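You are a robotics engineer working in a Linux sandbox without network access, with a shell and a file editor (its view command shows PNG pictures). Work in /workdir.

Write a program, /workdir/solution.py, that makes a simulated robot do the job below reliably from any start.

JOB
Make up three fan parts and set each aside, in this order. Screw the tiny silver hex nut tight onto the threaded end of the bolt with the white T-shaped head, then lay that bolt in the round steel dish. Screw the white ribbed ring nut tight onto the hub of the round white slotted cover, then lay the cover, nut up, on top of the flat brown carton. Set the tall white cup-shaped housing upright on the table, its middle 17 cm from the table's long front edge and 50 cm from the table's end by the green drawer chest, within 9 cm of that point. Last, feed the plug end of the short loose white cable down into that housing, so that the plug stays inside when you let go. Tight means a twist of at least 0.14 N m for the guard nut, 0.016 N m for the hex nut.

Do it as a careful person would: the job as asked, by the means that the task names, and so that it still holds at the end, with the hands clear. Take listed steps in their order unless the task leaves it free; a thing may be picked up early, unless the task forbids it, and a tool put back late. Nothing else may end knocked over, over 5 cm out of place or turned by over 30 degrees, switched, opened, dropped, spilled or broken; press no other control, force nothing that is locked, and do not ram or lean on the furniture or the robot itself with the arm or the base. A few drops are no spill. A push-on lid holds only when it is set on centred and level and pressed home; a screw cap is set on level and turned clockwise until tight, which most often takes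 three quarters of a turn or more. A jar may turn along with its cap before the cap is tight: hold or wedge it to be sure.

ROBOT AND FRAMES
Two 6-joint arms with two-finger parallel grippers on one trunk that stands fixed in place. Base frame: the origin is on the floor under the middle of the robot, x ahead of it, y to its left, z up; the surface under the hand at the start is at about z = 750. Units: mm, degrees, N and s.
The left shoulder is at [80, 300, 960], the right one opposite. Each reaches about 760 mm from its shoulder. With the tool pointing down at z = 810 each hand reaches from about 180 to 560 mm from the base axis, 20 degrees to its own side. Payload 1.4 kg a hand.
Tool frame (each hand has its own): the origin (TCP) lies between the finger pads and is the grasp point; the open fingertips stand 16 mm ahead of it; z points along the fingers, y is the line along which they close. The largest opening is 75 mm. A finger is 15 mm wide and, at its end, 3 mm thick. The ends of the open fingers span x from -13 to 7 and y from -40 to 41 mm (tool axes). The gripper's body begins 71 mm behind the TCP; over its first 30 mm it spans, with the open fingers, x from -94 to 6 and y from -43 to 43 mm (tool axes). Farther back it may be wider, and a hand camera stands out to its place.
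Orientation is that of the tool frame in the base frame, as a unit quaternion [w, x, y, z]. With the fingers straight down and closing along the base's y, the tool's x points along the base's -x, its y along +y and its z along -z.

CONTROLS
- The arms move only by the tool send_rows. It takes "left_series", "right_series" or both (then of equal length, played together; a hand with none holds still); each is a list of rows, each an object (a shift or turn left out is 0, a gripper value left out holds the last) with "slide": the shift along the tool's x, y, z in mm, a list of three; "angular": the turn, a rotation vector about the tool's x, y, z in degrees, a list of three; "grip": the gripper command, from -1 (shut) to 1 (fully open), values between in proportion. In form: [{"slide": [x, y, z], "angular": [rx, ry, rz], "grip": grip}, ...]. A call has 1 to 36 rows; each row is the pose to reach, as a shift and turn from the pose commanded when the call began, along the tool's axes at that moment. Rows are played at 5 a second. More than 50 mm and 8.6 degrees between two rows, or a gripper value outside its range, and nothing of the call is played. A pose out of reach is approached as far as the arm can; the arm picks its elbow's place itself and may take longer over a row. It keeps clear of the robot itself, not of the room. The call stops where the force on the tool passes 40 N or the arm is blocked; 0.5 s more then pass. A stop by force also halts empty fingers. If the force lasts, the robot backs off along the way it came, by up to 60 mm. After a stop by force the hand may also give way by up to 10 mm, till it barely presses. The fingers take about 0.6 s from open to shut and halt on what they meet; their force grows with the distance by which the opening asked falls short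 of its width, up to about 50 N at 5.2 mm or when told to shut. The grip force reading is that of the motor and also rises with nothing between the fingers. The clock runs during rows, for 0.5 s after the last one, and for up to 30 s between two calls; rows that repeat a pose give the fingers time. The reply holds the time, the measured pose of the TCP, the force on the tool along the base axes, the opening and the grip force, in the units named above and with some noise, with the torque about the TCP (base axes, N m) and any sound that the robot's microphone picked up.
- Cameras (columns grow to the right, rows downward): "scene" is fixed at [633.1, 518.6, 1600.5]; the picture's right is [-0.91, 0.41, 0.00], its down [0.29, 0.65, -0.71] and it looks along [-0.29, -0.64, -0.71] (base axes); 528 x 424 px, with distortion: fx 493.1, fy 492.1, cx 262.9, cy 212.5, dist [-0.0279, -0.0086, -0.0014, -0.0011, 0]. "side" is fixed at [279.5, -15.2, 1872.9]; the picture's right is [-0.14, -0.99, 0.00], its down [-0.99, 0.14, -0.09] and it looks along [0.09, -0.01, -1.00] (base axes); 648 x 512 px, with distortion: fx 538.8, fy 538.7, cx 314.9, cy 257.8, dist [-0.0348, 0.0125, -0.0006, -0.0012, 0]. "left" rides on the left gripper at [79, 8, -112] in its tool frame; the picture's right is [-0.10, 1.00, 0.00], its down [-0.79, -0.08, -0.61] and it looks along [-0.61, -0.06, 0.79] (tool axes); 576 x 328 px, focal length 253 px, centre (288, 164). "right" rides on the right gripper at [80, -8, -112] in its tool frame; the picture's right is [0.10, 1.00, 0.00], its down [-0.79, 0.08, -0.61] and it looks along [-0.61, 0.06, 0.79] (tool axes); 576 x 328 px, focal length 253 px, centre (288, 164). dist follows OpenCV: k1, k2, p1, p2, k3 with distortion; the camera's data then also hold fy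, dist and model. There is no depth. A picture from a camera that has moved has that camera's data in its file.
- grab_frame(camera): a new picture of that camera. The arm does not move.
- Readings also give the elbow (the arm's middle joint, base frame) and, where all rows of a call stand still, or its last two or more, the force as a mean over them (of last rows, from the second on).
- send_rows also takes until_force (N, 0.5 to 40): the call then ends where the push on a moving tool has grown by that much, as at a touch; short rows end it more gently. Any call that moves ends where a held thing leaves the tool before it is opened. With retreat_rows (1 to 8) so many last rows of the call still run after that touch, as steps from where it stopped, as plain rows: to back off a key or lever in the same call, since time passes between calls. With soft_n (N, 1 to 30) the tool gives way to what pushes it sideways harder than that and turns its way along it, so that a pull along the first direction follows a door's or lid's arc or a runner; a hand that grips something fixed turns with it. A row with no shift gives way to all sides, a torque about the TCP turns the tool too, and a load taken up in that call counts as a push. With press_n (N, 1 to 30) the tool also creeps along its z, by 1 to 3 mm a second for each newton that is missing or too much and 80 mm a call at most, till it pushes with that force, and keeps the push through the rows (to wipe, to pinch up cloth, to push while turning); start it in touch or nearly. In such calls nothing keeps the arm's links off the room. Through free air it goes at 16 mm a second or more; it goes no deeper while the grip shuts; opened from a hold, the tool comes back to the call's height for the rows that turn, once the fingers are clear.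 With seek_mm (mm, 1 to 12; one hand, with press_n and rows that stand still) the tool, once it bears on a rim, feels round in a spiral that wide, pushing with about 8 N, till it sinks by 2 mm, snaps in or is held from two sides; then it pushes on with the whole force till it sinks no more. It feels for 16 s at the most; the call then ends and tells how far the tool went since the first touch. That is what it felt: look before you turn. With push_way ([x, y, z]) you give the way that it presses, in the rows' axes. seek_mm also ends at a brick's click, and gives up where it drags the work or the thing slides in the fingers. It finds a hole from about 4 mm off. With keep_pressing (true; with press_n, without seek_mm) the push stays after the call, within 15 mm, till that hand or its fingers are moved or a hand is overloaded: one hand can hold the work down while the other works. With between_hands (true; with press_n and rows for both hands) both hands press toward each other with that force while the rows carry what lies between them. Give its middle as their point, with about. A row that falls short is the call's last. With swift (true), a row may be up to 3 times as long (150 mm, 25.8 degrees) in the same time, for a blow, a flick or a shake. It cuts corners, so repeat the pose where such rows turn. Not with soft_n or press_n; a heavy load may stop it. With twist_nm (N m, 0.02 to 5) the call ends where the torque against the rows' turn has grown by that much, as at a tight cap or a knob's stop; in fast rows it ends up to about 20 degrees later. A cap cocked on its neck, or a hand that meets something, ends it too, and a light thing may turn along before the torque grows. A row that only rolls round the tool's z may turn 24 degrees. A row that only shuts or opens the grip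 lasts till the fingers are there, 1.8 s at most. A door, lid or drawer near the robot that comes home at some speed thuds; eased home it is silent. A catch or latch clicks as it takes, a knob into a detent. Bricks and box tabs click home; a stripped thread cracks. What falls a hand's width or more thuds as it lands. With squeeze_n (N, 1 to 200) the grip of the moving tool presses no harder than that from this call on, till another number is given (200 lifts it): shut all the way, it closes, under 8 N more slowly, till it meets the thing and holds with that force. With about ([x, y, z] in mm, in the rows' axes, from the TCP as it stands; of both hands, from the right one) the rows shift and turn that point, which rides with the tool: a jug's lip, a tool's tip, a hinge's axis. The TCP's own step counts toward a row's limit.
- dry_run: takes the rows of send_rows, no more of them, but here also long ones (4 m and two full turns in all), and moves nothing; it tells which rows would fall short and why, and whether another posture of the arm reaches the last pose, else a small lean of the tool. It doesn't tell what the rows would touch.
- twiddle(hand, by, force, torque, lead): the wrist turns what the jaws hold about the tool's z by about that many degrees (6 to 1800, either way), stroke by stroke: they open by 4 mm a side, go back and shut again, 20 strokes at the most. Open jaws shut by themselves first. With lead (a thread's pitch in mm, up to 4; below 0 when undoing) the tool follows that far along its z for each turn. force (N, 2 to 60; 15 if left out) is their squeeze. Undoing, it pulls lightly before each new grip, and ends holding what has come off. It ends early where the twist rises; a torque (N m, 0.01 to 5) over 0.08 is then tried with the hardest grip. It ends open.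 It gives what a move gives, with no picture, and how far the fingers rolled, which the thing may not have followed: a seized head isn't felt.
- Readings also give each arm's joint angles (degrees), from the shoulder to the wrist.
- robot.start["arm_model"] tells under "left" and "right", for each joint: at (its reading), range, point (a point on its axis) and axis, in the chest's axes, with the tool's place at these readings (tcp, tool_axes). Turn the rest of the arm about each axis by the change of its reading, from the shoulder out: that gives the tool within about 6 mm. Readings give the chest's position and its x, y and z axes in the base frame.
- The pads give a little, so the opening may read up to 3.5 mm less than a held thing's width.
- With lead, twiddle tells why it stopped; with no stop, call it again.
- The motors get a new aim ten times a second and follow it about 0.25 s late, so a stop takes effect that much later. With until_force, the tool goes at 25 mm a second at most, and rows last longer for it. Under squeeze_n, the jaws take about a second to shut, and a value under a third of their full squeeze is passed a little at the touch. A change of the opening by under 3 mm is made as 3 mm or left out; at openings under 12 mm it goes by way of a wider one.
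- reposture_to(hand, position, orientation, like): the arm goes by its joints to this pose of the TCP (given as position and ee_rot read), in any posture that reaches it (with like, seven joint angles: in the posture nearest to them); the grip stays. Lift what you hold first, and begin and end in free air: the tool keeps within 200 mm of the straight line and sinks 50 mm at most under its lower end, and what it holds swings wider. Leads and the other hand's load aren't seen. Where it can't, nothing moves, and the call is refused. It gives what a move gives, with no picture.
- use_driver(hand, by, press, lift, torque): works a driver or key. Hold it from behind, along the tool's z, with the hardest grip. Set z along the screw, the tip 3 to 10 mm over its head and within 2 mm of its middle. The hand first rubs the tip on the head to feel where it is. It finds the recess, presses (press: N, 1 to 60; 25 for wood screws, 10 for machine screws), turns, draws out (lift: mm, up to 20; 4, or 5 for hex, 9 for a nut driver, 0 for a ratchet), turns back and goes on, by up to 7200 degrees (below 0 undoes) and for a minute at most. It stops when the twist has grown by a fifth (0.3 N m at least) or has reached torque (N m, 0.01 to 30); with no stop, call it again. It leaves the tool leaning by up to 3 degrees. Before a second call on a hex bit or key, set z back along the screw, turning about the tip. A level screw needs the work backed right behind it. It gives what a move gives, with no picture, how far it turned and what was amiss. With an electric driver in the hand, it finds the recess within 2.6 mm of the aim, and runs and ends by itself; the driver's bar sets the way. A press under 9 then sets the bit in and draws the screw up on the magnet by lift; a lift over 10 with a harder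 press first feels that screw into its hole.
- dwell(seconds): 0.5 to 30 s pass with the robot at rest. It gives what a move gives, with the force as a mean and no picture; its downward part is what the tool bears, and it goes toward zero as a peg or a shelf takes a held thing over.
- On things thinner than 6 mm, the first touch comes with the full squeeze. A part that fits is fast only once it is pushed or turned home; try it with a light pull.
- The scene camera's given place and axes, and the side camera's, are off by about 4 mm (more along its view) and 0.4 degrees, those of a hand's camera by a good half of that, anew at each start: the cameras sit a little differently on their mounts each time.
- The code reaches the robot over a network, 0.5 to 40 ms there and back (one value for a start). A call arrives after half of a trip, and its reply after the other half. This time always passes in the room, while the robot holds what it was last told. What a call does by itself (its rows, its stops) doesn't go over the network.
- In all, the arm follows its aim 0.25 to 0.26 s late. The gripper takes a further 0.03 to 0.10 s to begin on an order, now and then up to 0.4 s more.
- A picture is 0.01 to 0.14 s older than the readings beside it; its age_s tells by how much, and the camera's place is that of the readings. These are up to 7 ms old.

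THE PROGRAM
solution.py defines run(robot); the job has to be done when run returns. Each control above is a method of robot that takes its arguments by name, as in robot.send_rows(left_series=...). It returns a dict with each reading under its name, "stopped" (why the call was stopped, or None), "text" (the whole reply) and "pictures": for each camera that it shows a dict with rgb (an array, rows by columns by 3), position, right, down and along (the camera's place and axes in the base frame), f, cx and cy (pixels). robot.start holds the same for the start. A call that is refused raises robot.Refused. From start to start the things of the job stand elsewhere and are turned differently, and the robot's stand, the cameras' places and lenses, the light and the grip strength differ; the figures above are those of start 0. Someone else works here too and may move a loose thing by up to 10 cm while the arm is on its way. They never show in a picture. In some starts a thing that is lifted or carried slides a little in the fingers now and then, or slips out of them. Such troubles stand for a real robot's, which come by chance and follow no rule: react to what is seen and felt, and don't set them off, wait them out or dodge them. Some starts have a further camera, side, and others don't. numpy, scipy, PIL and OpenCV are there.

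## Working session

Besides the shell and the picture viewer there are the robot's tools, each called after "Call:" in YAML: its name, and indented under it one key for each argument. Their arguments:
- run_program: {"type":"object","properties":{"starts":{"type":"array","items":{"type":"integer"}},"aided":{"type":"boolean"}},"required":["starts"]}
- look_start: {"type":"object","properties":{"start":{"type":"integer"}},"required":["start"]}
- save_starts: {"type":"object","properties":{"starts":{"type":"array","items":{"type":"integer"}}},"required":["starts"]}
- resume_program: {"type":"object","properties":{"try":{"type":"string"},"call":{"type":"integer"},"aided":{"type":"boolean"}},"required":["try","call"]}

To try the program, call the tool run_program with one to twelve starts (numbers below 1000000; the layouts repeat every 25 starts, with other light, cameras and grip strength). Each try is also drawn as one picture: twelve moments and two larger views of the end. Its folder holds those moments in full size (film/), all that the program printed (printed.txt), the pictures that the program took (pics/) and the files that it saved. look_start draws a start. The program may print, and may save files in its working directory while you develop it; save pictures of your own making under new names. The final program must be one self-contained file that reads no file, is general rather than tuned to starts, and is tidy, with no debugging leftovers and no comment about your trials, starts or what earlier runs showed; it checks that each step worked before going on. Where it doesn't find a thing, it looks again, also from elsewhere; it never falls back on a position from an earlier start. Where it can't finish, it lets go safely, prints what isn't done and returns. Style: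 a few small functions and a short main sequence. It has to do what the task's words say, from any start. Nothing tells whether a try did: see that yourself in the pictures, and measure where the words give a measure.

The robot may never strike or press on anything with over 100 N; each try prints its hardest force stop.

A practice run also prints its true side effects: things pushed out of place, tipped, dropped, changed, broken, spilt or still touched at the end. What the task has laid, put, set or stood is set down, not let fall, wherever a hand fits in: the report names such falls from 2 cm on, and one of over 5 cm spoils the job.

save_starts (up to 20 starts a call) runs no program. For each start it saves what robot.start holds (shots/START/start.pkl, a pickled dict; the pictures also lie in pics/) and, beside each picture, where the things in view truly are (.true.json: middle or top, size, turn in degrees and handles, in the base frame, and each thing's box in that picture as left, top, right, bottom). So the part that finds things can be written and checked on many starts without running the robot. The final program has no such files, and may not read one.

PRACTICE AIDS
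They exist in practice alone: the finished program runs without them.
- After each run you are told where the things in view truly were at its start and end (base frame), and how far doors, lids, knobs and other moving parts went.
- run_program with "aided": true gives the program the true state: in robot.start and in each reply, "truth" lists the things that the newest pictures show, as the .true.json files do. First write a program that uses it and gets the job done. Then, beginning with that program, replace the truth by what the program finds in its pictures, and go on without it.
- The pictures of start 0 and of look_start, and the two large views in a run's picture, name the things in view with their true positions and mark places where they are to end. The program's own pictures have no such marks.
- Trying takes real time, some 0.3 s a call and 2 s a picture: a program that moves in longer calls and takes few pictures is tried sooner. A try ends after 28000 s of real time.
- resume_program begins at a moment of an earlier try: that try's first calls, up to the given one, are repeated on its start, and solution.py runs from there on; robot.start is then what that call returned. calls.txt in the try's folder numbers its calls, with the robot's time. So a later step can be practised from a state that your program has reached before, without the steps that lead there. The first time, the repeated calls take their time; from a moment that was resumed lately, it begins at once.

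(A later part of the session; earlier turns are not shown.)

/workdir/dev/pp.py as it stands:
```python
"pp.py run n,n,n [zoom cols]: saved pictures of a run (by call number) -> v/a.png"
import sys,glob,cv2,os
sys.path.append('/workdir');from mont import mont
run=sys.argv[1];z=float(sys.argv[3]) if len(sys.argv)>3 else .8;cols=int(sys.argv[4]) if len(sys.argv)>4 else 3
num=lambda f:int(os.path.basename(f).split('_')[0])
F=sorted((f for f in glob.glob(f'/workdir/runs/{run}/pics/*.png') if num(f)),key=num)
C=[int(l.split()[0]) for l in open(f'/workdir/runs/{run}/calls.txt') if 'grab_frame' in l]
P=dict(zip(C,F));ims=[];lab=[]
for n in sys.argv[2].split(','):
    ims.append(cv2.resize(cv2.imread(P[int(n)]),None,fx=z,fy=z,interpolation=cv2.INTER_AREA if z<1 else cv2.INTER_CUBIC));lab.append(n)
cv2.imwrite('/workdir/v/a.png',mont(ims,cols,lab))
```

```bash
cd /workdir/dev; grep grab_frame ../runs/043_start253/calls.txt | tail -n 34 | tr '\n' ';'; python3 pp.py 043_start253 440,453,455,464,466,468 0.95 3; grep -n "def trace_cable" -B48 -A50 ../solution.py; grep -n "def located_view" -A16 ../solution.py;  grep -n "def look_at" -A22 ../solution.py
```

```text
377 875.0 s grab_frame;395 904.8 s grab_frame;397 911.1 s grab_frame;411 940.1 s grab_frame;414 948.6 s grab_frame;416 953.4 s grab_frame;430 983.2 s grab_frame;432 986.7 s grab_frame;435 991.3 s grab_frame;438 995.4 s grab_frame;440 1000.0 s grab_frame;453 1028.4 s grab_frame;455 1034.2 s grab_frame;464 1054.7 s grab_frame;466 1059.7 s grab_frame;468 1065.5 s grab_frame;477 1085.8 s grab_frame;479 1090.8 s grab_frame;481 1096.6 s grab_frame;490 1117.2 s grab_frame;492 1122.2 s grab_frame;494 1128.2 s grab_frame;503 1148.8 s grab_frame;505 1154.0 s grab_frame;507 1160.1 s grab_frame;516 1180.8 s grab_frame;518 1186.1 s grab_frame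;520 1192.3 s grab_frame;529 1213.1 s grab_frame;531 1218.4 s grab_frame;533 1224.7 s grab_frame;542 1245.5 s grab_frame;544 1251.2 s grab_frame;546 1257.5 s grab_frame;653-
654-def find(kind, views, centre, half, doubt=None):
655-    """The pose of a thing that lies in this part of the table, or None. `doubt` marks down the scores of unlikely points."""
656-    _, yaw, place = best_match(kind, views, centre, half, kind.step, np.arange(0, kind.period, 10), doubt)
657-    yaws = yaw + np.arange(-9, 10, 1.5) if kind.period > 1 else [0]
658-    score, yaw, place = best_match(kind, views, place, 4 * kind.step, kind.step / 2, yaws)
659-    return pose(place, turn([0, 0, yaw])) if score > kind.least else None
660-
661-
662-def table_corner(views):
663-    """The x of the table's front edge and the y of its end by the drawer chest."""
664-    def edge(grid, layer, sign, limit):
665-        image, seen = top_view(views, grid, layer)
666-        rise = np.clip(sign * (image[:, 3:] - image[:, :-3]), -limit, limit) * seen[:, 3:] * seen[:, :-3]
667-        return on_grid(grid, [np.convolve(rise.mean(0), [1, 2, 1], "same").argmax() + 1.5, 0])
668-    front = edge(level_grid((280, -50), (170, 350), 2), "white", -1, 0.3)[0]
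669-    end = edge(level_grid((front + 160, 490), (140, 170), 2).swapaxes(0, 1).copy(), "green", 1, 0.04)[1]
670-    return front, end
671-
672-
673-def covered_points(views, front):
674-    """Points of the table that something bulky covers: it is much brighter or darker than the table."""
675-    grid = level_grid((front + 300, -100), (280, 600), 2, TABLE + 10)
676-    shade, seen = top_view(views, grid, "shade")
677-    covered = np.uint8((abs(shade - np.median(shade[seen > 0])) > 0.45) & (seen > 0))
678-    return grid[::5, ::5][cv2.morphologyEx(covered, cv2.MORPH_OPEN, np.ones((9, 9)))[::5, ::5] > 0]
679-
680-
681-def slender(shade, seen, width, least=CABLE.least):
682-    """The cells of a raster that belong to something bright and narrower than so many cells."""
683-    return np.uint8(above_ground(shade, seen, width) > least)
684-
685-
686-def centre_line(outline):
687-    """Points 5 mm apart along the middle of a long, thin outline, and its width at each."""
688-    # neighbours to either side of an outline's point lie closest together at its two ends
689-    spread = sum(norm(np.roll(outline, k, 0) - np.roll(outline, -k, 0), axis=1) for k in range(4, 25, 4))
690-    outline, spread = (np.roll(values, -spread.argmin(), 0) for values in (outline, spread))
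691-    third = len(outline) // 3
692-    last = third + spread[third:-third].argmin()
693-    side, other = outline[:last + 1], np.vstack([outline[last:], outline[:1]])
694-    across = other[cdist(side, other).argmin(1)]
695-    middle = uniform_filter1d(np.c_[(side + across) / 2, norm(side - across, axis=1) + 1], 7, axis=0, mode="nearest")
696-    along = np.r_[0, norm(np.diff(middle[:, :3], axis=0), axis=1).cumsum()]
697-    line = np.transpose([np.interp(np.arange(0, along[-1], 5), along, column) for column in middle.T])
698-    return line[:, :3], line[:, 3]
699-
700-
701:def trace_cable(views, centre, half, front):
702-    """Points of the cable from its plug on: a thin bright line with one thick end, whole or cut off by the table's edge."""
703-    grid = level_grid(centre[:2], np.add(half, CABLE.half), 1, CABLE.height)
704-    outlines = cv2.findContours(slender(*top_view(views, grid, CABLE.layer), 19), cv2.RETR_EXTERNAL, cv2.CHAIN_APPROX_NONE)[0]
705-    lines = [centre_line(on_grid(grid, outline[:, 0])) for outline in outlines if 70 < len(outline) < 600]
706-    found = [(0, np.zeros((0, 3)))]
707-    for points, widths in lines + [(points[::-1], widths[::-1]) for points, widths in lines]:
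708-        if 8 < len(points) < 47 and 3.5 < np.percentile(widths[7:], 75) < 8.5 and points[:, 0].max() > front + 30:
709-            swell, cut = widths[1:5].mean() / np.median(widths[7:]), points[[0, -1], 0] < front + 18
710-            if swell > 1.2 and widths[1:5].mean() > 7 and (cut[1] or len(points) > CABLE_POINTS) or cut[0] and len(points) > 30:
711-                found.append((len(points) + swell, points))
712-    return max(found, key=lambda entry: entry[0])[1]
713-
714-
715-def contrast_in_dish(view, dish):
716-    """How much the brightness varies on the dish's floor: an empty floor is even."""
717-    grid = level_grid(dish[:2, 3], 32, 1, TABLE + 5)
718-    shade = view.sample(grid, "shade")[0][norm(grid[..., :2] - dish[:2, 3], axis=2) < 30]
719-    return np.ptp(np.percentile(shade, [1, 99]))
720-
721-
722-def shank_pixels(view, ends):
723-    """Where a picture shows the two ends of the bolt's shank, which stands out by its greenish sheen."""
724-    expected = view.pixels(ends)
725-    corner = np.int32(expected.mean(0)) - 50
726-    green = cv2.getRectSubPix(view.layers["green"], (101, 101), (corner + 50.0).tolist())
727-    pixels = np.dstack(np.mgrid[:101, :101][::-1]) + corner
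728-    radii = 2.75 * view.focal / norm(ends - view.camera[:3, 3], axis=1)
729-    def rod(four):
730-        a, b = four.reshape(2, 2)
731-        part = np.clip((pixels - a) @ (b - a) / norm(b - a) ** 2, 0, 1)
732-        outside = norm(pixels - a - part[..., None] * (b - a), axis=-1) - np.interp(part, [0, 1], radii)
733-        return np.float32(np.clip(0.5 - outside / 2.5, 0, 1))
734-    score, cell = peak(cv2.matchTemplate(green, rod(expected)[28:-28, 36:-36], cv2.TM_CCOEFF_NORMED))
735-    if score < 0.5:
736-        raise Trouble("the bolt's shank is not to be seen")
737-    start = (expected + cell - (36, 28)).ravel()
738-    near = cv2.dilate(rod(start), np.ones((9, 9))) > 0
739-    def misfit(four):
740-        shade = rod(four)[near]
741-        return np.polyval(np.polyfit(shade, green[near], 1), shade) - green[near]
742-    return least_squares(misfit, start, diff_step=1e-4).x.reshape(2, 2)
743-
744-
745-def crossing(views, pixels, weights):
746-    """The point nearest to the rays of these pixels."""
747-    rays = np.array([view.camera[:3, :3] @ view.rays(pixel) for view, pixel in zip(views, pixels)])
748-    rays /= norm(rays, axis=1, keepdims=True)
749-    across = (np.eye(3) - rays[:, :, None] * rays[:, None]) * np.reshape(weights, (-1, 1, 1))
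750-    return np.linalg.solve(across.sum(0), np.einsum("nij,nj->i", across, [view.camera[:3, 3] for view in views]))
751-
483:def located_view(arm):
484-    """A new picture; the table's grain in it corrects its camera pose and the errors of the arm."""
485-    view = View(arm)
486-    for search in (8, 3):
487-        seen, known = match_grain(grain(view), arm.bench.grain, search, half=14, spacing=14)
488-        if len(seen) < 12:
489-            return view
490-        rays, start = view.rays(view.pixels(seen)), view.camera
491-        def misfit(six):
492-            return np.r_[(meet_level(start @ small_pose(six), rays) - known)[:, :2].ravel() / 0.4, six / SLACK / 3]
493-        view.camera = start @ small_pose(robust_fit(misfit, np.zeros(6), 2 * len(seen), 1.0))
494-    arm.fixes.append((view.angles, view.camera))
495-    arm.fit_errors()
496-    return view
497-
498-
499-def fingertip(view, corner):
894:def look_at(arm, kind):
895-    """Look where a thing is now: from one side, from more sides, and at last all over the table."""
896-    bench, views = arm.bench, []
897-    point = bench.place_of(kind)[:3, 3]
898-    for swerve in (0, 45, -45):
899-        views += look_from(arm, point, swerve, 260 if kind in (CARTON, CABLE) else 150)
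900-        if views and bench.notice(kind, views, point):
901-            return bench.places[kind]
902-    del bench.places[kind]
903-    return bench.place_of(kind)
904-
905-
906-# ---------------------------------------------------------------- picking up and setting down
907-
908-# height of the pads, opening before, least and most opening when held, step between the yaws that suit
909-Grip = namedtuple("Grip", "height opening least most step")
910-GRIPS = {BOLT: Grip(758, 52, 28, 36, 180), HEX_NUT: Grip(752, 26, 8, 12.5, 60), RING_NUT: Grip(759, 70, 38, 52, 22.5),
911-         COVER: Grip(779, 72, 20, 52, 15), HOUSING: Grip(878, 44, 1.0, 12, 10), CABLE: Grip(753, 32, 0.4, 14, 180)}
912-PAD = np.array([2.5, 0, 10])
913-HOVER, SKIM = 60, 22  # heights at which things are carried; the top-heavy housing only skims the table
914-Load = namedtuple("Load", "kind held grasp bulk")
915-
916-
```

View /workdir/v/a.png

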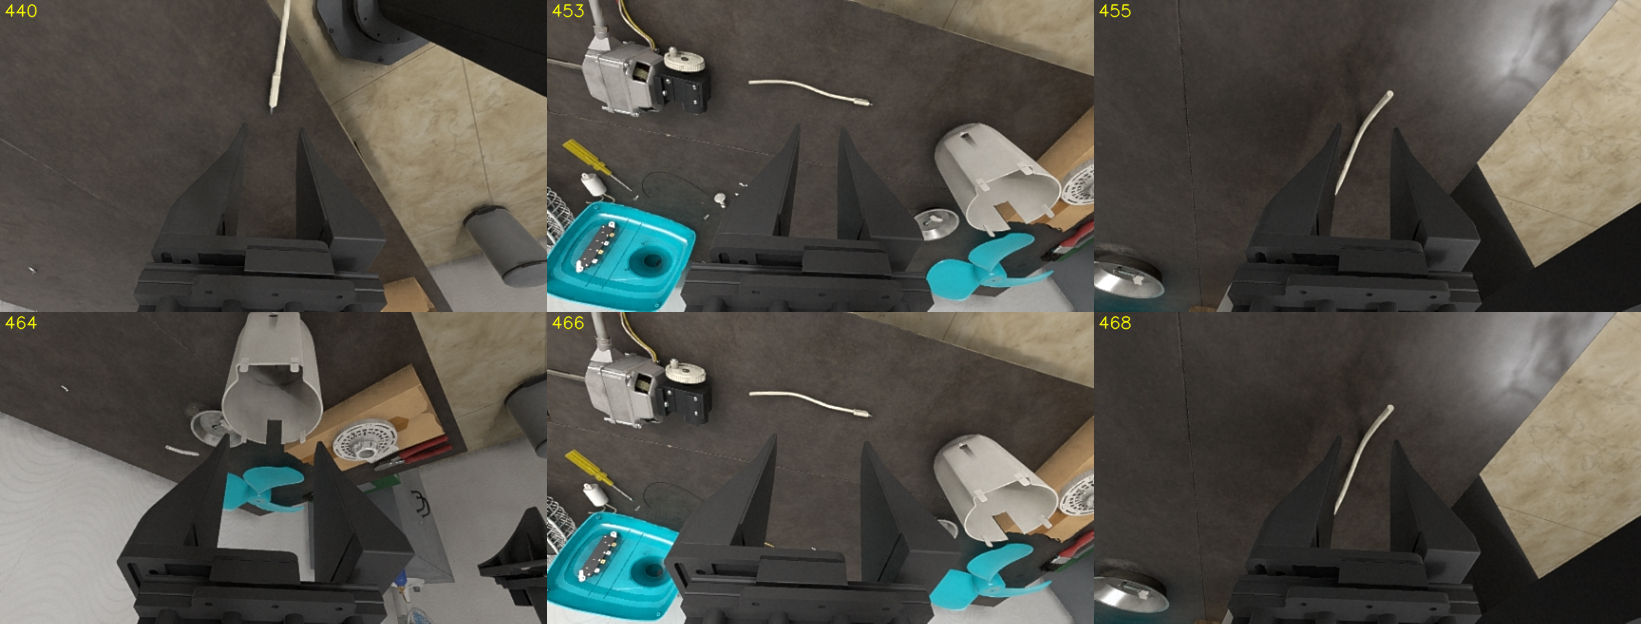

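```bash
cd /workdir/dev; echo ----; cat x6.py; echo ----; cat build.py; sed -n 775,893p ../solution.py
```

```text
----
# cut long tries short
_succeeds=succeeds
def succeeds(action,bench):
    if REC.last['time']>1500: raise RuntimeError('cut short')
    return _succeeds(action,bench)
----
import sys
# build.py part1,part2 [run upto]
parts=sys.argv[1].split(',')
rep=(f'/workdir/runs/{sys.argv[2]}/rec.pkl',int(sys.argv[3])) if len(sys.argv)>2 else ()
src='\n\n'.join(open(f'/workdir/dev/{p}.py').read() for p in parts)+f'\nREPLAY={rep!r}\n'+open('/workdir/dev/wrap.py').read()
open('/workdir/solution.py','w').write(src)
    for x, y, z, yaw, ahead, aside in stations:
        frame = pose([x, arm.side * y, z], downward(arm.side * yaw, ahead, arm.side * aside))
        if arm.solve(frame) is not None:
            arm.travel(frame)
            views.append(picture(arm))
    park(arm)
    return views


def search_views(arm):
    """Pictures of this arm's half of the table."""
    park(arm.other)
    return survey_views(arm, SURVEY[:8] + SURVEY[-1:], located_view)


class Bench:
    """The two arms, the table's edges, and the places where the things were last seen."""

    def __init__(self, robot):
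        self.robot, self.places, self.front, self.end = robot, {}, 0, None
        self.cable = self.clutter = np.zeros((0, 3))  # points of the cable, and of things that are no part of the job
        self.hex_turned = self.ring_turned = 0  # degrees by which each nut has been run down
        self.ring_offsets = cycle((4.5, 7, 2))  # how far inward of the hub one attempt after another aims the ring nut
        self.arms = self.left, self.right = Arm(self, "left"), Arm(self, "right")

    def survey(self):
        for arm in self.arms:
            arm.glide(shifted(arm.tool, 80 * UP))
            arm.travel(pose([480, arm.side * 300, 1000], downward(0, 60)))
            sight_fingers(arm)
            park(arm)
        views = survey_views(self.right, SURVEY, View) + survey_views(self.left, SURVEY, View)
        self.grain = calibrate(self.arms, views)
        self.front, self.end = table_corner(views)
        self.clutter = covered_points(views, self.front)
        for kind in SEARCH_ORDER:
            self.notice(kind, views, *WORK_AREA)

    def room(self, points):
        """How far points are from the table, the things on it and the beam that carries the arms."""
        distances = [points[:, 2] - TABLE, norm(np.maximum(abs(points) - BEAM, 0), axis=1),
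                     np.hypot(nearest(points, self.clutter), np.maximum(points[:, 2] - CLUTTER_TOP, 0))]
        for kind, place in self.places.items():
            above = points[:, 2] - (kind.bulk[3] + place[2, 3] - kind.height)
            distances.append(np.hypot(beside(kind, place, points), np.maximum(above, 0)))
        return np.min(distances, 0)

    def spots(self, kind, wish, margin=20):
        """Free places on the table for a thing, the nearest to a wished one first."""
        points = level_grid(wish[:2], 240, 20, kind.height).reshape(-1, 3)
        room = [beside(other, place, points) for other, place in self.places.items() if other is not kind]
        room += [points[:, 0] - self.front, nearest(points, self.cable), nearest(points, self.clutter)]
        points = points[np.min(room, 0) > kind.bulk[2] + margin]
        return points[np.argsort(norm(points[:, :2] - wish[:2], axis=1))]

    def finds(self, kind):
        """Whether a thing's place is known; if it is lost, the free arms search for it."""
        arms = [arm for arm in (self.right, self.left) if not arm.load]
        return kind in self.places or any(self.notice(kind, search_views(arm), *WORK_AREA) for arm in arms)

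    def place_of(self, kind):
        if not self.finds(kind):
            raise Trouble(f"the {kind.name} is not to be found")
        return self.places[kind]

    def notice(self, kind, views, centre, half=125):
        """Note where the views show a thing: not where a bigger one stands, and rather where it was than elsewhere."""
        def doubt(points):
            taken = [beside(other, self.places[other], points) < 8 for other in SEARCH_ORDER[:min(SEARCH_ORDER.index(kind), 3)]
                     if other in self.places]
            moved = norm(points[:, :2] - self.places[kind][:2, 3], axis=1) > 12 * kind.step if kind in self.places else 0
            return sum(taken, np.zeros(len(points))) + 0.12 * moved
        if kind is CABLE:
            for group in [views] + [[view] for view in views if len(views) > 1]:  # where it arches, merged views lose it
                self.cable = trace_cable(group, centre, half, self.front)
                if len(self.cable):
                    break
            place = pose(self.cable.mean(0)) if len(self.cable) else None
        else:
            place = find(kind, views, centre, half, doubt)
        if place is not None:
            self.places[kind] = place
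            self.clutter = self.clutter[beside(kind, place, self.clutter) > (0 if kind is CABLE else 70)]
        return place is not None


def beside(kind, place, points):
    """How far points are from a thing, seen from above."""
    (x, y, _), (length, width, radius, _) = abs(apply(inverse(place), points)).T, kind.bulk
    return np.maximum(np.hypot(np.maximum(x - length, 0), np.maximum(y - width, 0)) - radius, 0)


def nearest(points, others):
    return cdist(points[:, :2], others[:, :2]).min(1, initial=999)


def first_clear(arm, frames, heights=(0,), whole=False, least=6, margin=1.0):
    """The first of these poses which the arm can take, at each height above it, without touching anything."""
    def clear(frame):
        angles = arm.solve(frame, margin=margin)
        return angles is not None and arm.clearance(angles, whole) > least and not arm.meets_body(angles)
    for frame in frames:
        if all(clear(shifted(frame, height * UP)) for height in heights):
            return frame
    return None


def look_from(arm, point, swerve=0, distance=150):
    """A picture taken with the fingers pointing at a place."""
    yaw = arm.outward(pose(point)) + swerve
    frames = (pose(point, downward(yaw, lean)) @ pose([np.interp(lean, [20, 40], [0.27, -0.07]) * back, 0, -back])
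              for lean in range(-10, 71, 10) for back in (distance, distance + 60))
    frame = first_clear(arm, frames, whole=True, least=22)
    if frame is None:
        return []
    arm.travel(frame)
    return [located_view(arm)]
```

```bash
cd /workdir/dev; grep -n "^class View" -A62 ../solution.py; grep -n "def above_ground" -A12 ../solution.py; grep -n "def level_grid" -A10 ../solution.py; grep -n "^def hover" -A62 ../solution.py; grep -n "^CABLE" ../solution.py
```

```text
325:class View:
326-    """A picture of a hand camera, with the best known pose of that camera."""
327-
328-    # corners of a finger in tool axes, y counted from its gripping face
329-    FINGER = np.array([[7, 0, 16], [7, 3, 16], [-3, 0, 16], [7, 21, -45], [7, 25, -62], [7, 0, -62], [-50, 0, -35.0]])
330-
331-    def __init__(self, arm):
332-        picture = arm.robot.grab_frame(camera=arm.name)["pictures"][arm.name]
333-        self.arm, self.rgb = arm, np.asarray(picture["rgb"], np.uint8)[:240]
334-        self.focal, self.centre = picture["f"], np.array([picture["cx"], picture["cy"]]) - 0.5
335-        self.angles = arm.angles_at(camera_pose(picture) @ inverse(arm.given_mount))
336-        self.camera = arm.true_pose(self.angles) @ arm.mount
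337-        self.clear = np.ones(self.rgb.shape[:2], np.uint8)
338-        fingers = [(self.FINGER + [0, arm.opening / 2, 0]) * [1, side, 1] for side in (1, -1)]
339-        for corners in fingers + ([arm.load.bulk[:, :3]] if arm.load and arm.load.kind is not HOUSING else []):
340-            outline = cv2.convexHull(np.int32(np.clip(self.pixels(corners, arm.mount), -999, 999).round()))
341-            cv2.fillConvexPoly(self.clear, outline, 0)
342-            cv2.polylines(self.clear, [outline], True, 0, 5)
343-        self.layers = picture_layers(self.rgb, self.clear > 0)
344-
345-    def pixels(self, points, camera=None):
346-        local = apply(inverse(self.camera if camera is None else camera), points)
347-        return self.centre + self.focal * local[..., :2] / np.maximum(local[..., 2:], 1e-3)
348-
349-    def rays(self, pixels):
350-        """Directions of pixels in the camera's axes."""
351-        flat = (np.asarray(pixels) - self.centre) / self.focal
352-        return np.concatenate([flat, np.ones_like(flat[..., :1])], -1)
353-
354-    def sample(self, points, layer, steepness=0.5):
355-        """What a layer of the picture shows at a grid of points, and which of them it shows well."""
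356-        places = np.float32(np.clip(self.pixels(points), -99, 9999))
357-        values = cv2.remap(self.layers[layer], places, None, cv2.INTER_LINEAR)
358-        offsets = self.camera[:3, 3] - points
359-        steep = offsets[..., 2] > steepness * norm(offsets, axis=-1)
360-        on_table = points[..., 0] > self.arm.bench.front + 3
361-        return values, (cv2.remap(self.clear, places, None, cv2.INTER_NEAREST) > 0) & steep & on_table
362-
363-
364-def meet_level(cameras, rays, height=TABLE):
365-    """Where rays (in camera axes) meet a level plane."""
366-    rays = np.einsum("...ij,...j->...i", cameras[..., :3, :3], rays)
367-    return cameras[..., :3, 3] + rays * (height - cameras[..., 2:3, 3]) / rays[..., 2:]
368-
369-
370-def level_grid(centre, half, step, height=TABLE):
371-    """Points of a level raster: columns run along x, rows along y."""
372-    xs, ys = (np.arange(-h, h + step / 2, step) + c for c, h in zip(centre, np.broadcast_to(half, 2)))
373-    return np.stack(np.broadcast_arrays(xs, ys[:, None], height), -1)
374-
375-
376-def on_grid(grid, cells):
377-    """The points at (column, row) cells of a raster."""
378-    cells = np.asarray(cells, float)
379-    return grid[0, 0] + cells[..., :1] * (grid[0, 1] - grid[0, 0]) + cells[..., 1:] * (grid[1, 0] - grid[0, 0])
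380-
381-
382-def peak(scores):
383-    """The best score, and its (column, row) to a fraction of a cell."""
384-    _, best, _, (x, y) = cv2.minMaxLoc(scores)
385-    if not (0 < x < scores.shape[1] - 1 and 0 < y < scores.shape[0] - 1):
386-        return best, np.array([x, y], float)
387-    before, after = scores[[y, y - 1], [x - 1, x]], scores[[y, y + 1], [x + 1, x]]
609:def above_ground(shade, seen, width):
610-    """How much brighter than their surroundings the cells of a raster are, where narrower than so many cells."""
611-    disc = cv2.getStructuringElement(cv2.MORPH_ELLIPSE, (width, width))
612-    return cv2.morphologyEx(np.where(seen, shade, shade.max()), cv2.MORPH_TOPHAT, disc) * seen
613-
614-
615-def template(shape, half, yaw, step):
616-    cells = np.ceil(half / step)
617-    fine = (np.arange(6 * cells + 3) - 3 * cells - 1) * step / 3
618-    x, y, _ = np.moveaxis(np.dstack([*np.meshgrid(fine, fine), np.zeros((len(fine),) * 2)]) @ turn([0, 0, yaw]), 2, 0)
619-    shade = np.float32(shape(x, y, np.hypot(x, y), np.degrees(np.arctan2(y, x))))
620-    return cv2.GaussianBlur(shade, (0, 0), np.clip(2.1 / step, 1.5, 5))[1::3, 1::3].copy()
621-
370:def level_grid(centre, half, step, height=TABLE):
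371-    """Points of a level raster: columns run along x, rows along y."""
372-    xs, ys = (np.arange(-h, h + step / 2, step) + c for c, h in zip(centre, np.broadcast_to(half, 2)))
373-    return np.stack(np.broadcast_arrays(xs, ys[:, None], height), -1)
374-
375-
376-def on_grid(grid, cells):
377-    """The points at (column, row) cells of a raster."""
378-    cells = np.asarray(cells, float)
379-    return grid[0, 0] + cells[..., :1] * (grid[0, 1] - grid[0, 0]) + cells[..., 1:] * (grid[1, 0] - grid[0, 0])
380-
956:def hover(arm, frame, opening):
957-    """Go above a pose; an empty hand that leans stays back a little, so that its camera sees the place."""
958-    above = shifted(frame, HOVER * UP)
959-    back = None if arm.load else first_clear(arm, [shifted(above, -HOVER * frame[:3, 2] * [1, 1, 0])])
960-    arm.travel(above if back is None else back, opening)
961-
962-
963-def approach(bench, kind, plan):
964-    """Hover over the pose that the plan gives for a thing's place, till a close look confirms that place.
965-
966-    The plan returns an arm, a pose and whatever else; so does this, with the pose corrected."""
967-    for _ in range(6):
968-        before = bench.place_of(kind)
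969-        arm, frame, *rest = plan(before)
970-        park(arm.other)
971-        hover(arm, frame, None if arm.load else 75)
972-        seen = bench.notice(kind, [located_view(arm)], before[:3, 3])
973-        place = bench.places[kind] if seen else look_at(arm, kind)
974-        spin = wrapped(bearing(place[:3, 0]) - bearing(before[:3, 0])) if kind is BOLT else 0
975-        if norm(place[:3, 3] - before[:3, 3]) < 10 and abs(spin) < 12:
976-            frame = pose(place[:3, 3], turn([0, 0, spin])) @ pose(-before[:3, 3]) @ frame
977-            if not seen:
978-                hover(arm, frame, None)
979-            return arm, frame, *rest
980-        if seen and kind is HOUSING:
981-            look_at(arm, kind)
982-    raise Trouble(f"the {kind.name} does not keep its place")
983-
984-
985-def pick_up(arm, kind, grasp):
986-    """Grip a thing, which the fingers centre between them, and lift it."""
987-    grip, place = GRIPS[kind], arm.bench.places[kind]
988-    arm.grip(grip.opening)
989-    land(arm, grasp, 2.5 if kind is HEX_NUT else 4)
990-    arm.grip(0, squeeze_n=200)
991-    if not grip.least < arm.opening < grip.most:
992-        raise Trouble(f"the fingers missed the {kind.name}")
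993-    held = inverse(arm.tool) @ place
994-    held[1, 3] *= kind is HOUSING
995-    outline = [np.r_[(place[:3, 3] + kind.bulk[2] * heading(way))[:2], z]
996-               for way in range(0, 360, 30) for z in (TABLE, kind.bulk[3])]
997-    arm.load = Load(kind, held, arm.tool, np.c_[apply(inverse(arm.tool), outline), np.zeros(len(outline))])
998-    del arm.bench.places[kind]
999-    arm.glide(shifted(grasp, (SKIM if kind is HOUSING else HOVER) * UP), 12)
1000-
1001-
1002-def seen_in_hand(arm, kind, views):
1003-    """Where pictures show the middle of a thing that was picked up with the fingers straight down, in the tool's axes."""
1004-    grasp = pose(arm.load.grasp[:3, 3], downward(0))
1005-    for view in views:
1006-        view.camera, view.clear = grasp @ arm.mount, np.ones_like(view.clear)
1007-    place = find(kind, views, (grasp @ arm.load.held)[:3, 3], 14 * kind.step)
1008-    if place is None:
1009-        raise Trouble(f"the {kind.name} is not to be seen between the fingers")
1010-    return apply(inverse(grasp), place[:3, 3]) * [1, 0, 1]
1011-
1012-
1013-def lay_down(arm, release):
1014-    """From above, lower what the hand holds until it rests, let go and lift the hand clear."""
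1015-    kind, rest = arm.load.kind, release @ arm.load.held
1016-    arm.glide(shifted(release, 14 * UP), 12)
1017-    arm.glide(shifted(release, -8 * UP), 3)
1018-    arm.glide(shifted(release, -2 * UP))
587:CABLE = Kind("cable", None, "shade", 753, 110, 1.0, 360, 0.6, (0, 0, 20, 756))
593:CABLE_POINTS = 36  # the whole cable is longer than so many steps of 5 mm
```

```bash
cd /workdir/dev; cat wrap.py; grep -n "^class Arm" -A40 ../solution.py; grep -n "robot.start" ../solution.py
```

```text
# ---- development wrapper: record / replay
import pickle, os, time, zlib, sys
np.set_printoptions(precision=2, suppress=True, linewidth=170)
class Rec:
    def __init__(s, robot, replay=None, upto=0):
        s.robot=robot; s.calls=[]; s.old=None; s.upto=upto; s.n=0
        s.Refused=getattr(robot,'Refused',Exception)
        if replay:
            s.start,s.old=pickle.load(open(replay,'rb'))
        else: s.start=robot.start
        s.last=s.start; s.truth={}
    def __getattr__(s,name):
        def call(**kw):
            if s.old is not None and s.n<s.upto:
                n,k,d=s.old[s.n]
                assert n==name,('replay diverged',s.n,n,name)
            else:
                if s.robot is None: raise SystemExit('end of replay')
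                d=getattr(s.robot,name)(**kw)
            s.n+=1; s.calls.append((name,kw,d))
            if 'time' in d: s.last=d
            for t in d.get('truth',[]) or []: s.truth[t['name']]=t
            return d
        return call
    def save(s): pickle.dump((s.start,s.calls),open('rec.pkl','wb'))
OUT=None; REC=None
def log(*a):
    print(f'[{REC.n} {REC.last["time"]:.0f}s]',*a,file=OUT,flush=True)
def tr(name):
    t=REC.truth.get(name)
    return None if t is None else (t.get('centre',t.get('top')),t.get('yaw'),t.get('tilt'))
COVERS=[[343.0, -184.0], [359.0, -120.0], [346.0, -174.0], [350.0, -72.0], [351.0, -208.0], [401.0, -139.0], [485.0, -273.0], [327.0, -238.0], [439.0, -122.0], [410.0, -181.0], [313.0, -215.0], [388.0, -142.0], [482.0, -225.0], [361.0, -186.0], [390.0, -73.0], [439.0, -209.0], [387.0, -105.0], [289.0, -118.0], [356.0, -192.0], [408.0, -130.0], [407.0, -111.0], [479.0, -155.0], [280.0, -222.0], [381.0, -221.0], [315.0, -144.0]]
def layout():
    c=[t['centre'][:2] for t in REC.start['truth'] if t['name']=='front cover'][0];return int(norm(np.subtract(COVERS,c),axis=1).argmin())
_main=run
def run(robot):
    global OUT,REC
    OUT=open('out.txt','w') if robot is not None else sys.stdout
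    REC=Rec(robot,*REPLAY)
    try: _main(REC)
    except Exception:
        import traceback;log(traceback.format_exc()[-1500:])
    finally:
        if robot is not None: REC.save()
94:class Arm:
95-    """One arm: its kinematics as read, their measured errors, and its moves (in true poses)."""
96-
97-    # joint zeros, joint sag, base shift and tilt, tool shift and tilt
98-    ERROR_SPREAD = np.array([1, 1.5, 2, 4, 3, 4, .01, 1, 1, 2, 2, 1, 15, 15, 10, .4, .4, .01, 4, 4, 4, .4, .4, .01])
99-    USUAL_ERRORS = np.r_[np.zeros(6), 0, -.3, -.2, -1.7, -2.2, -.3, 0, 0, -5, 0, 0, 0, -1.7, .3, -1.9, 0, 0, 0]
100-    MARGIN = np.array([[6, -6], [6, -6], [34, -6], [6, -6], [6, -6], [4, -4]])  # to the joints' limits and a straight elbow
101-    WIGGLE = np.array([1, 1, -1, 1, 1, 1.0])
102-    # spheres (x, y, z, radius; tool axes) round the gripper's body, its corners and its camera, and round its fingers
103-    BODY = np.array([[-22, 0, -100, 42], [-62, 0, -100, 42], [-44, 0, -160, 46], [79, 0, -112, 24], [35, 0, -130, 30],
104-                     *product((-78, -10), (27, -27), [-90], [23.0])])
105-    FINGERS = np.array([[0, 25, 0, 17], [0, -25, 0, 17], [-20, 0, -42, 40.0]])
106-
107-    def __init__(self, bench, name):
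108-        robot = self.robot = bench.robot
109-        self.bench, self.name, self.side = bench, name, 1 if name == "left" else -1
110-        model, chest = robot.start["arm_model"][name], np.array(robot.start["chest position"])
111-        self.zero, self.limits, self.axes = (np.array(model[key])[JOINTS] for key in ("at", "range", "axis"))
112-        self.axes /= norm(self.axes, axis=1, keepdims=True)
113-        self.points = np.array(model["point"])[JOINTS] + chest
114-        self.home = pose(model["tcp"] + chest, Rotation.from_matrix(np.transpose(model["tool_axes"])).as_matrix())
115-        self.errors, self.fixes, self.load, self.adrift = self.USUAL_ERRORS, [], None, False
116-        self.note(robot.start)
117-        self.aim = self.reading
118-        self.given_mount = inverse(self.reading) @ camera_pose(robot.start["pictures"][name])
119-        self.mount = self.given_mount
120-
121-    def chain(self, angles):
122-        """The tool's pose, and each joint's axis and a point on it."""
123-        frame, axes, points = np.eye(4), [], []
124-        for axis, point, angle in zip(self.axes, self.points, angles - self.zero):
125-            axes.append(frame[:3, :3] @ axis)
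126-            points.append(apply(frame, point))
127-            spin = turn(axis * angle)
128-            frame = frame @ pose(point - spin @ point, spin)
129-        return frame @ self.home, np.array(axes), np.array(points)
130-
131-    def true_pose(self, angles, errors=None):
132-        zeros, sag, base, tool = np.split(self.errors if errors is None else errors, 4)
133-        frame, axes, points = self.chain(angles)
134-        lever = np.cross(axes, apply(frame, [-35, 0, -120]) - points)[:, 2] / 300
110:        model, chest = robot.start["arm_model"][name], np.array(robot.start["chest position"])
116:        self.note(robot.start)
118:        self.given_mount = inverse(self.reading) @ camera_pose(robot.start["pictures"][name])
```

```bash
cd /workdir/dev; sed -n 1075,1290p ../solution.py
```

```text
        grasp = upright_grasp(arm, kind, place)
        if grasp is None:
            raise Unreachable(f"the {kind.name} is out of the {arm.name} arm's reach")
        return arm, grasp
    try:
        _, grasp = approach(arm.bench, kind, plan)
    except Unreachable:
        bring_near(arm, kind, lambda place: upright_grasp(arm, kind, place) is not None)
        _, grasp = approach(arm.bench, kind, plan)
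    pick_up(arm, kind, grasp)


# ---------------------------------------------------------------- the hex nut and the bolt

SHANK = np.array([[36, 0, -8], [9, 0, -5.2]])  # its tip, and its root near the head, in the lying bolt's axes
NUT_PADS = np.array([2.5, 0, 11])              # where the nut's lower face is between the fingers while it is run down
FIRST_ROLL, LAST_ROLL = -80, 100
HEX_ROLL = -20                                 # farther back than this, the two grippers' bodies would touch


def axis_frame(arm, tip, root):
    """A frame at the tip of a thread, z into it, turned so that the arm can roll far both ways."""
    z, x = (root - tip) / norm(root - tip), -heading(arm.outward(pose(tip)))
    y = np.cross(z, x) / norm(np.cross(z, x))
    return pose(tip, np.c_[np.cross(y, z), y, z])


def on_axis(axis, point, height, roll):
    """The tool pose that puts one of its points on a thread's axis, at a height above the tip."""
    return axis @ pose([0, 0, -height], turn([0, 0, roll])) @ pose(-np.asarray(point))


def can_roll(arm, axis, heights, least=12):
    frames = [on_axis(axis, NUT_PADS, height, roll) for height in heights for roll in range(FIRST_ROLL, LAST_ROLL + 1, 45)]
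    return all(first_clear(arm, [frame], least=least) is not None for frame in frames)


def roll_about(arm, axis):
    return bearing(axis[:3, :3].T @ arm.aimed[:3, 0])


def roll_to(arm, axis, point, height, start, end, pace=8):
    rolls = np.linspace(start, end, int(abs(end - start) / pace) + 2)[1:]
    arm.play(arm.trace([on_axis(axis, point, height, roll) for roll in rolls]))


def present_bolt(bench):
    """Hold the bolt, shank up, where the right hand can work on it."""
    left, right = bench.arms
    for inward, y, z, lean in product((70, 40, 100, 0), (-120, -150, -180), (870, 890), (80, 72)):
        point = np.array([bench.front + inward, y, z])
        frame = pose(point, downward(left.outward(pose(point)), lean))
        axis = axis_frame(right, *apply(frame @ left.load.held, SHANK))
        if first_clear(left, [frame], (0, -15), least=12) is not None and can_roll(right, axis, (40, -15)):
            left.travel(frame)
            return left.settle(frame, 5, 1)
    raise Trouble("there is no room to put the nut on")


def sight_shank(bench, point):
    """Find the shank's axis from several sides, and the views that it took."""
    left, right = bench.arms
    ends, views = apply(left.tool @ left.load.held, SHANK), []
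    for roll in (100, 50, -50, 0):
        right.travel(on_axis(axis_frame(right, *ends), point, 32, roll))
        views.append(View(right))
    pixels = np.array([shank_pixels(view, ends) for view in views])
    tip, root = (crossing(views, pixels[:, end], [1, 1, 1, 4]) for end in (0, 1))
    if norm(tip - ends[0]) > 20 or not 20 < norm(tip - root) < 36:
        raise Trouble("the bolt's shank is not where it should be")
    return inverse(left.tool) @ axis_frame(right, tip, root), views


def start_hex_nut(bench):
    """Press the nut on the shank's tip, turn it on, and pull to feel that it has caught. Returns the shank's axis."""
    left, right = bench.arms
    for inward in (1.8, 3.5, 0):  # the hand gives way outward as it presses
        shank, views = sight_shank(bench, [2.5, 0, 16])
        nut = seen_in_hand(right, NUT_FACE, views) + [0, 0, 5]
        axis = left.tool @ shank @ pose([inward, 0, 0])
        right.settle(on_axis(axis, nut, 7, HEX_ROLL), 1.0)
        lowered = right.line(on_axis(axis, nut, -9, HEX_ROLL), 2.5)
        right.play(lowered + right.wiggle(lowered[-1], 0.7, 6))
        roll_to(right, axis, nut, -9, HEX_ROLL, LAST_ROLL, 6)
        pressed = inverse(left.tool @ shank) @ right.tool
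        right.glide(on_axis(axis, nut, 14, LAST_ROLL), 3)
        if gap(pressed, inverse(left.tool @ shank) @ right.tool)[2] < 5:
            right.glide(on_axis(axis, nut, -3, LAST_ROLL), 3)
            right.load = None
            return shank
        right.glide(on_axis(axis, nut, 32, LAST_ROLL), 10)
    raise Trouble("the hex nut did not catch")


def turn_hex_nut(bench, shank):
    """Turn the nut on by one stroke. A tight nut stays behind, and its corners prise the fingers apart: returns if it did."""
    left, right = bench.arms
    right.grip(28)
    axis, height = left.tool @ shank, -2 - min(bench.hex_turned / 360, 5)
    roll = roll_about(right, axis)
    right.play(right.line(on_axis(axis, NUT_PADS, 20, roll), 12))
    roll_to(right, axis, NUT_PADS, 20, roll, HEX_ROLL)
    right.settle(on_axis(axis, NUT_PADS, 12, HEX_ROLL), 2, 2)
    lowered = right.line(on_axis(axis, NUT_PADS, height, HEX_ROLL), 5)
    right.play(lowered + right.wiggle(lowered[-1], 0.8, 4))
    right.grip(0, squeeze_n=25)
    if not 7.5 < right.opening < 13:
        raise Trouble("the fingers missed the hex nut on the bolt")
    last = LAST_ROLL - (30 if right.opening > 10.6 else 0)  # held by its corners: stop so that the next grip meets flats
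    step, narrowest = last - HEX_ROLL if bench.hex_turned < 1650 else 15, right.opening
    for roll in range(HEX_ROLL, last, step):
        roll_to(right, axis, NUT_PADS, height, roll, roll + step, 6)
        bench.hex_turned, narrowest = bench.hex_turned + step, min(narrowest, right.opening)
        if step == 15 and right.opening > narrowest + 0.5 > 8:
            return True
    return False


def fit_hex_nut(bench):
    left, right = bench.arms
    loose = not bench.hex_turned and bench.finds(HEX_NUT)
    take(left, BOLT)
    if loose:
        take(right, HEX_NUT)
    park(right)
    present_bolt(bench)
    shank = start_hex_nut(bench) if loose else sight_shank(bench, NUT_PADS)[0]
    for _ in range(26):
        if turn_hex_nut(bench, shank) and turn_hex_nut(bench, shank):
            back_off(right)
            return
    raise Trouble("the hex nut does not get tight")


def back_off(arm):
    """Open the fingers and draw the hand back."""
    arm.grip(min(arm.opening + 22, 75))
    here = arm.aimed
    for frame in (here @ pose([0, 0, -50]), shifted(here, 50 * UP), here @ pose([0, 0, -25])):
        angles = arm.solve(frame, arm.angles, 0.4)
        if angles is not None and not arm.meets_body(angles):
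            return arm.glide(frame, 12)


def bolt_in_dish(arm):
    """Look into the dish from where the hand is, or else from elsewhere."""
    bench, point = arm.bench, arm.bench.place_of(DISH)[:3, 3]
    for swerve in (None, 0, 30, -30):
        for view in [located_view(arm)] if swerve is None else look_from(arm, point, swerve):
            if bench.notice(DISH, [view], point) and contrast_in_dish(view, bench.places[DISH]) > 0.6:
                return True
    return False


def dish_release(arm, dish):
    """A pose that lays the bolt on the dish's floor: as upright as the reach allows, and rolled if the camera needs room."""
    def release(roll, lean, swerve):
        yaw = arm.outward(dish) + swerve
        axes = downward(yaw, lean) @ turn([0, 0, roll])
        middle = axes @ [-11, 0, 13] + (6 + lean / 5) * heading(yaw)
        lowest = min(axes[2] @ corner for corner in product((8, -5), (24, -24), (18,)))
        return pose(np.r_[(dish[:3, 3] - middle)[:2], TABLE + 9 - lowest], axes)
    for margin, rolls in ((1.0, [0]), (0.6, [0, 40, -40])):
        frames = (release(*choice) for choice in product(rolls, range(10, 66, 5), (0, 20, -20)))
        frame = first_clear(arm, frames, (HOVER, -8), least=4, margin=margin)
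        if frame is not None:
            return frame
    return None


def lay_bolt_in_dish(bench):
    def plan(dish, arms):
        for arm in arms:
            frame = dish_release(arm, dish)
            if frame is not None:
                return arm, frame
        raise Unreachable("the dish is out of reach")
    arm, _ = plan(bench.place_of(DISH), bench.arms)
    if not bench.left.load and bolt_in_dish(arm):
        return
    if not arm.load:
        park(arm)
        put_aside(arm.other, np.array([bench.front + 60, -60]))
        take(arm, BOLT)
    approach(bench, DISH, lambda dish: plan(dish, [arm]))
    lay_down(*plan(bench.places[DISH], [arm]))
    if not bolt_in_dish(arm):
        raise Trouble("the bolt is not to be seen in the dish")


# ---------------------------------------------------------------- the ring nut and the cover

def hub_axis(arm, cover):
    tip = np.r_[cover[:2, 3], 780]
    return axis_frame(arm, tip, tip - UP)


def workable(arm, cover, least):
    return can_roll(arm, hub_axis(arm, cover), (50, 0), least) and can_roll(arm, hub_axis(arm, cover), (-52,), -99)


def over_hub(arm, point, roll):
    """Hover over the cover with a point of the tool on the hub's axis. Returns that axis."""
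    def plan(cover):
        if not workable(arm, cover, 4):
            raise Unreachable("there is no room to turn the ring nut")
        return arm, on_axis(hub_axis(arm, cover), point, -12, roll)
    approach(arm.bench, COVER, plan)
    return hub_axis(arm, arm.bench.places[COVER])


def cover_unmoved(before, after, axis):
    """Whether two pictures of a hand's camera show the cover's slots at the same place."""
    after.camera = before.camera
    grid = level_grid(axis[:2, 3], 50, 1, COVER.height)
    (first, seen), (second, _) = before.sample(grid, "shade"), after.sample(grid, "shade")
```

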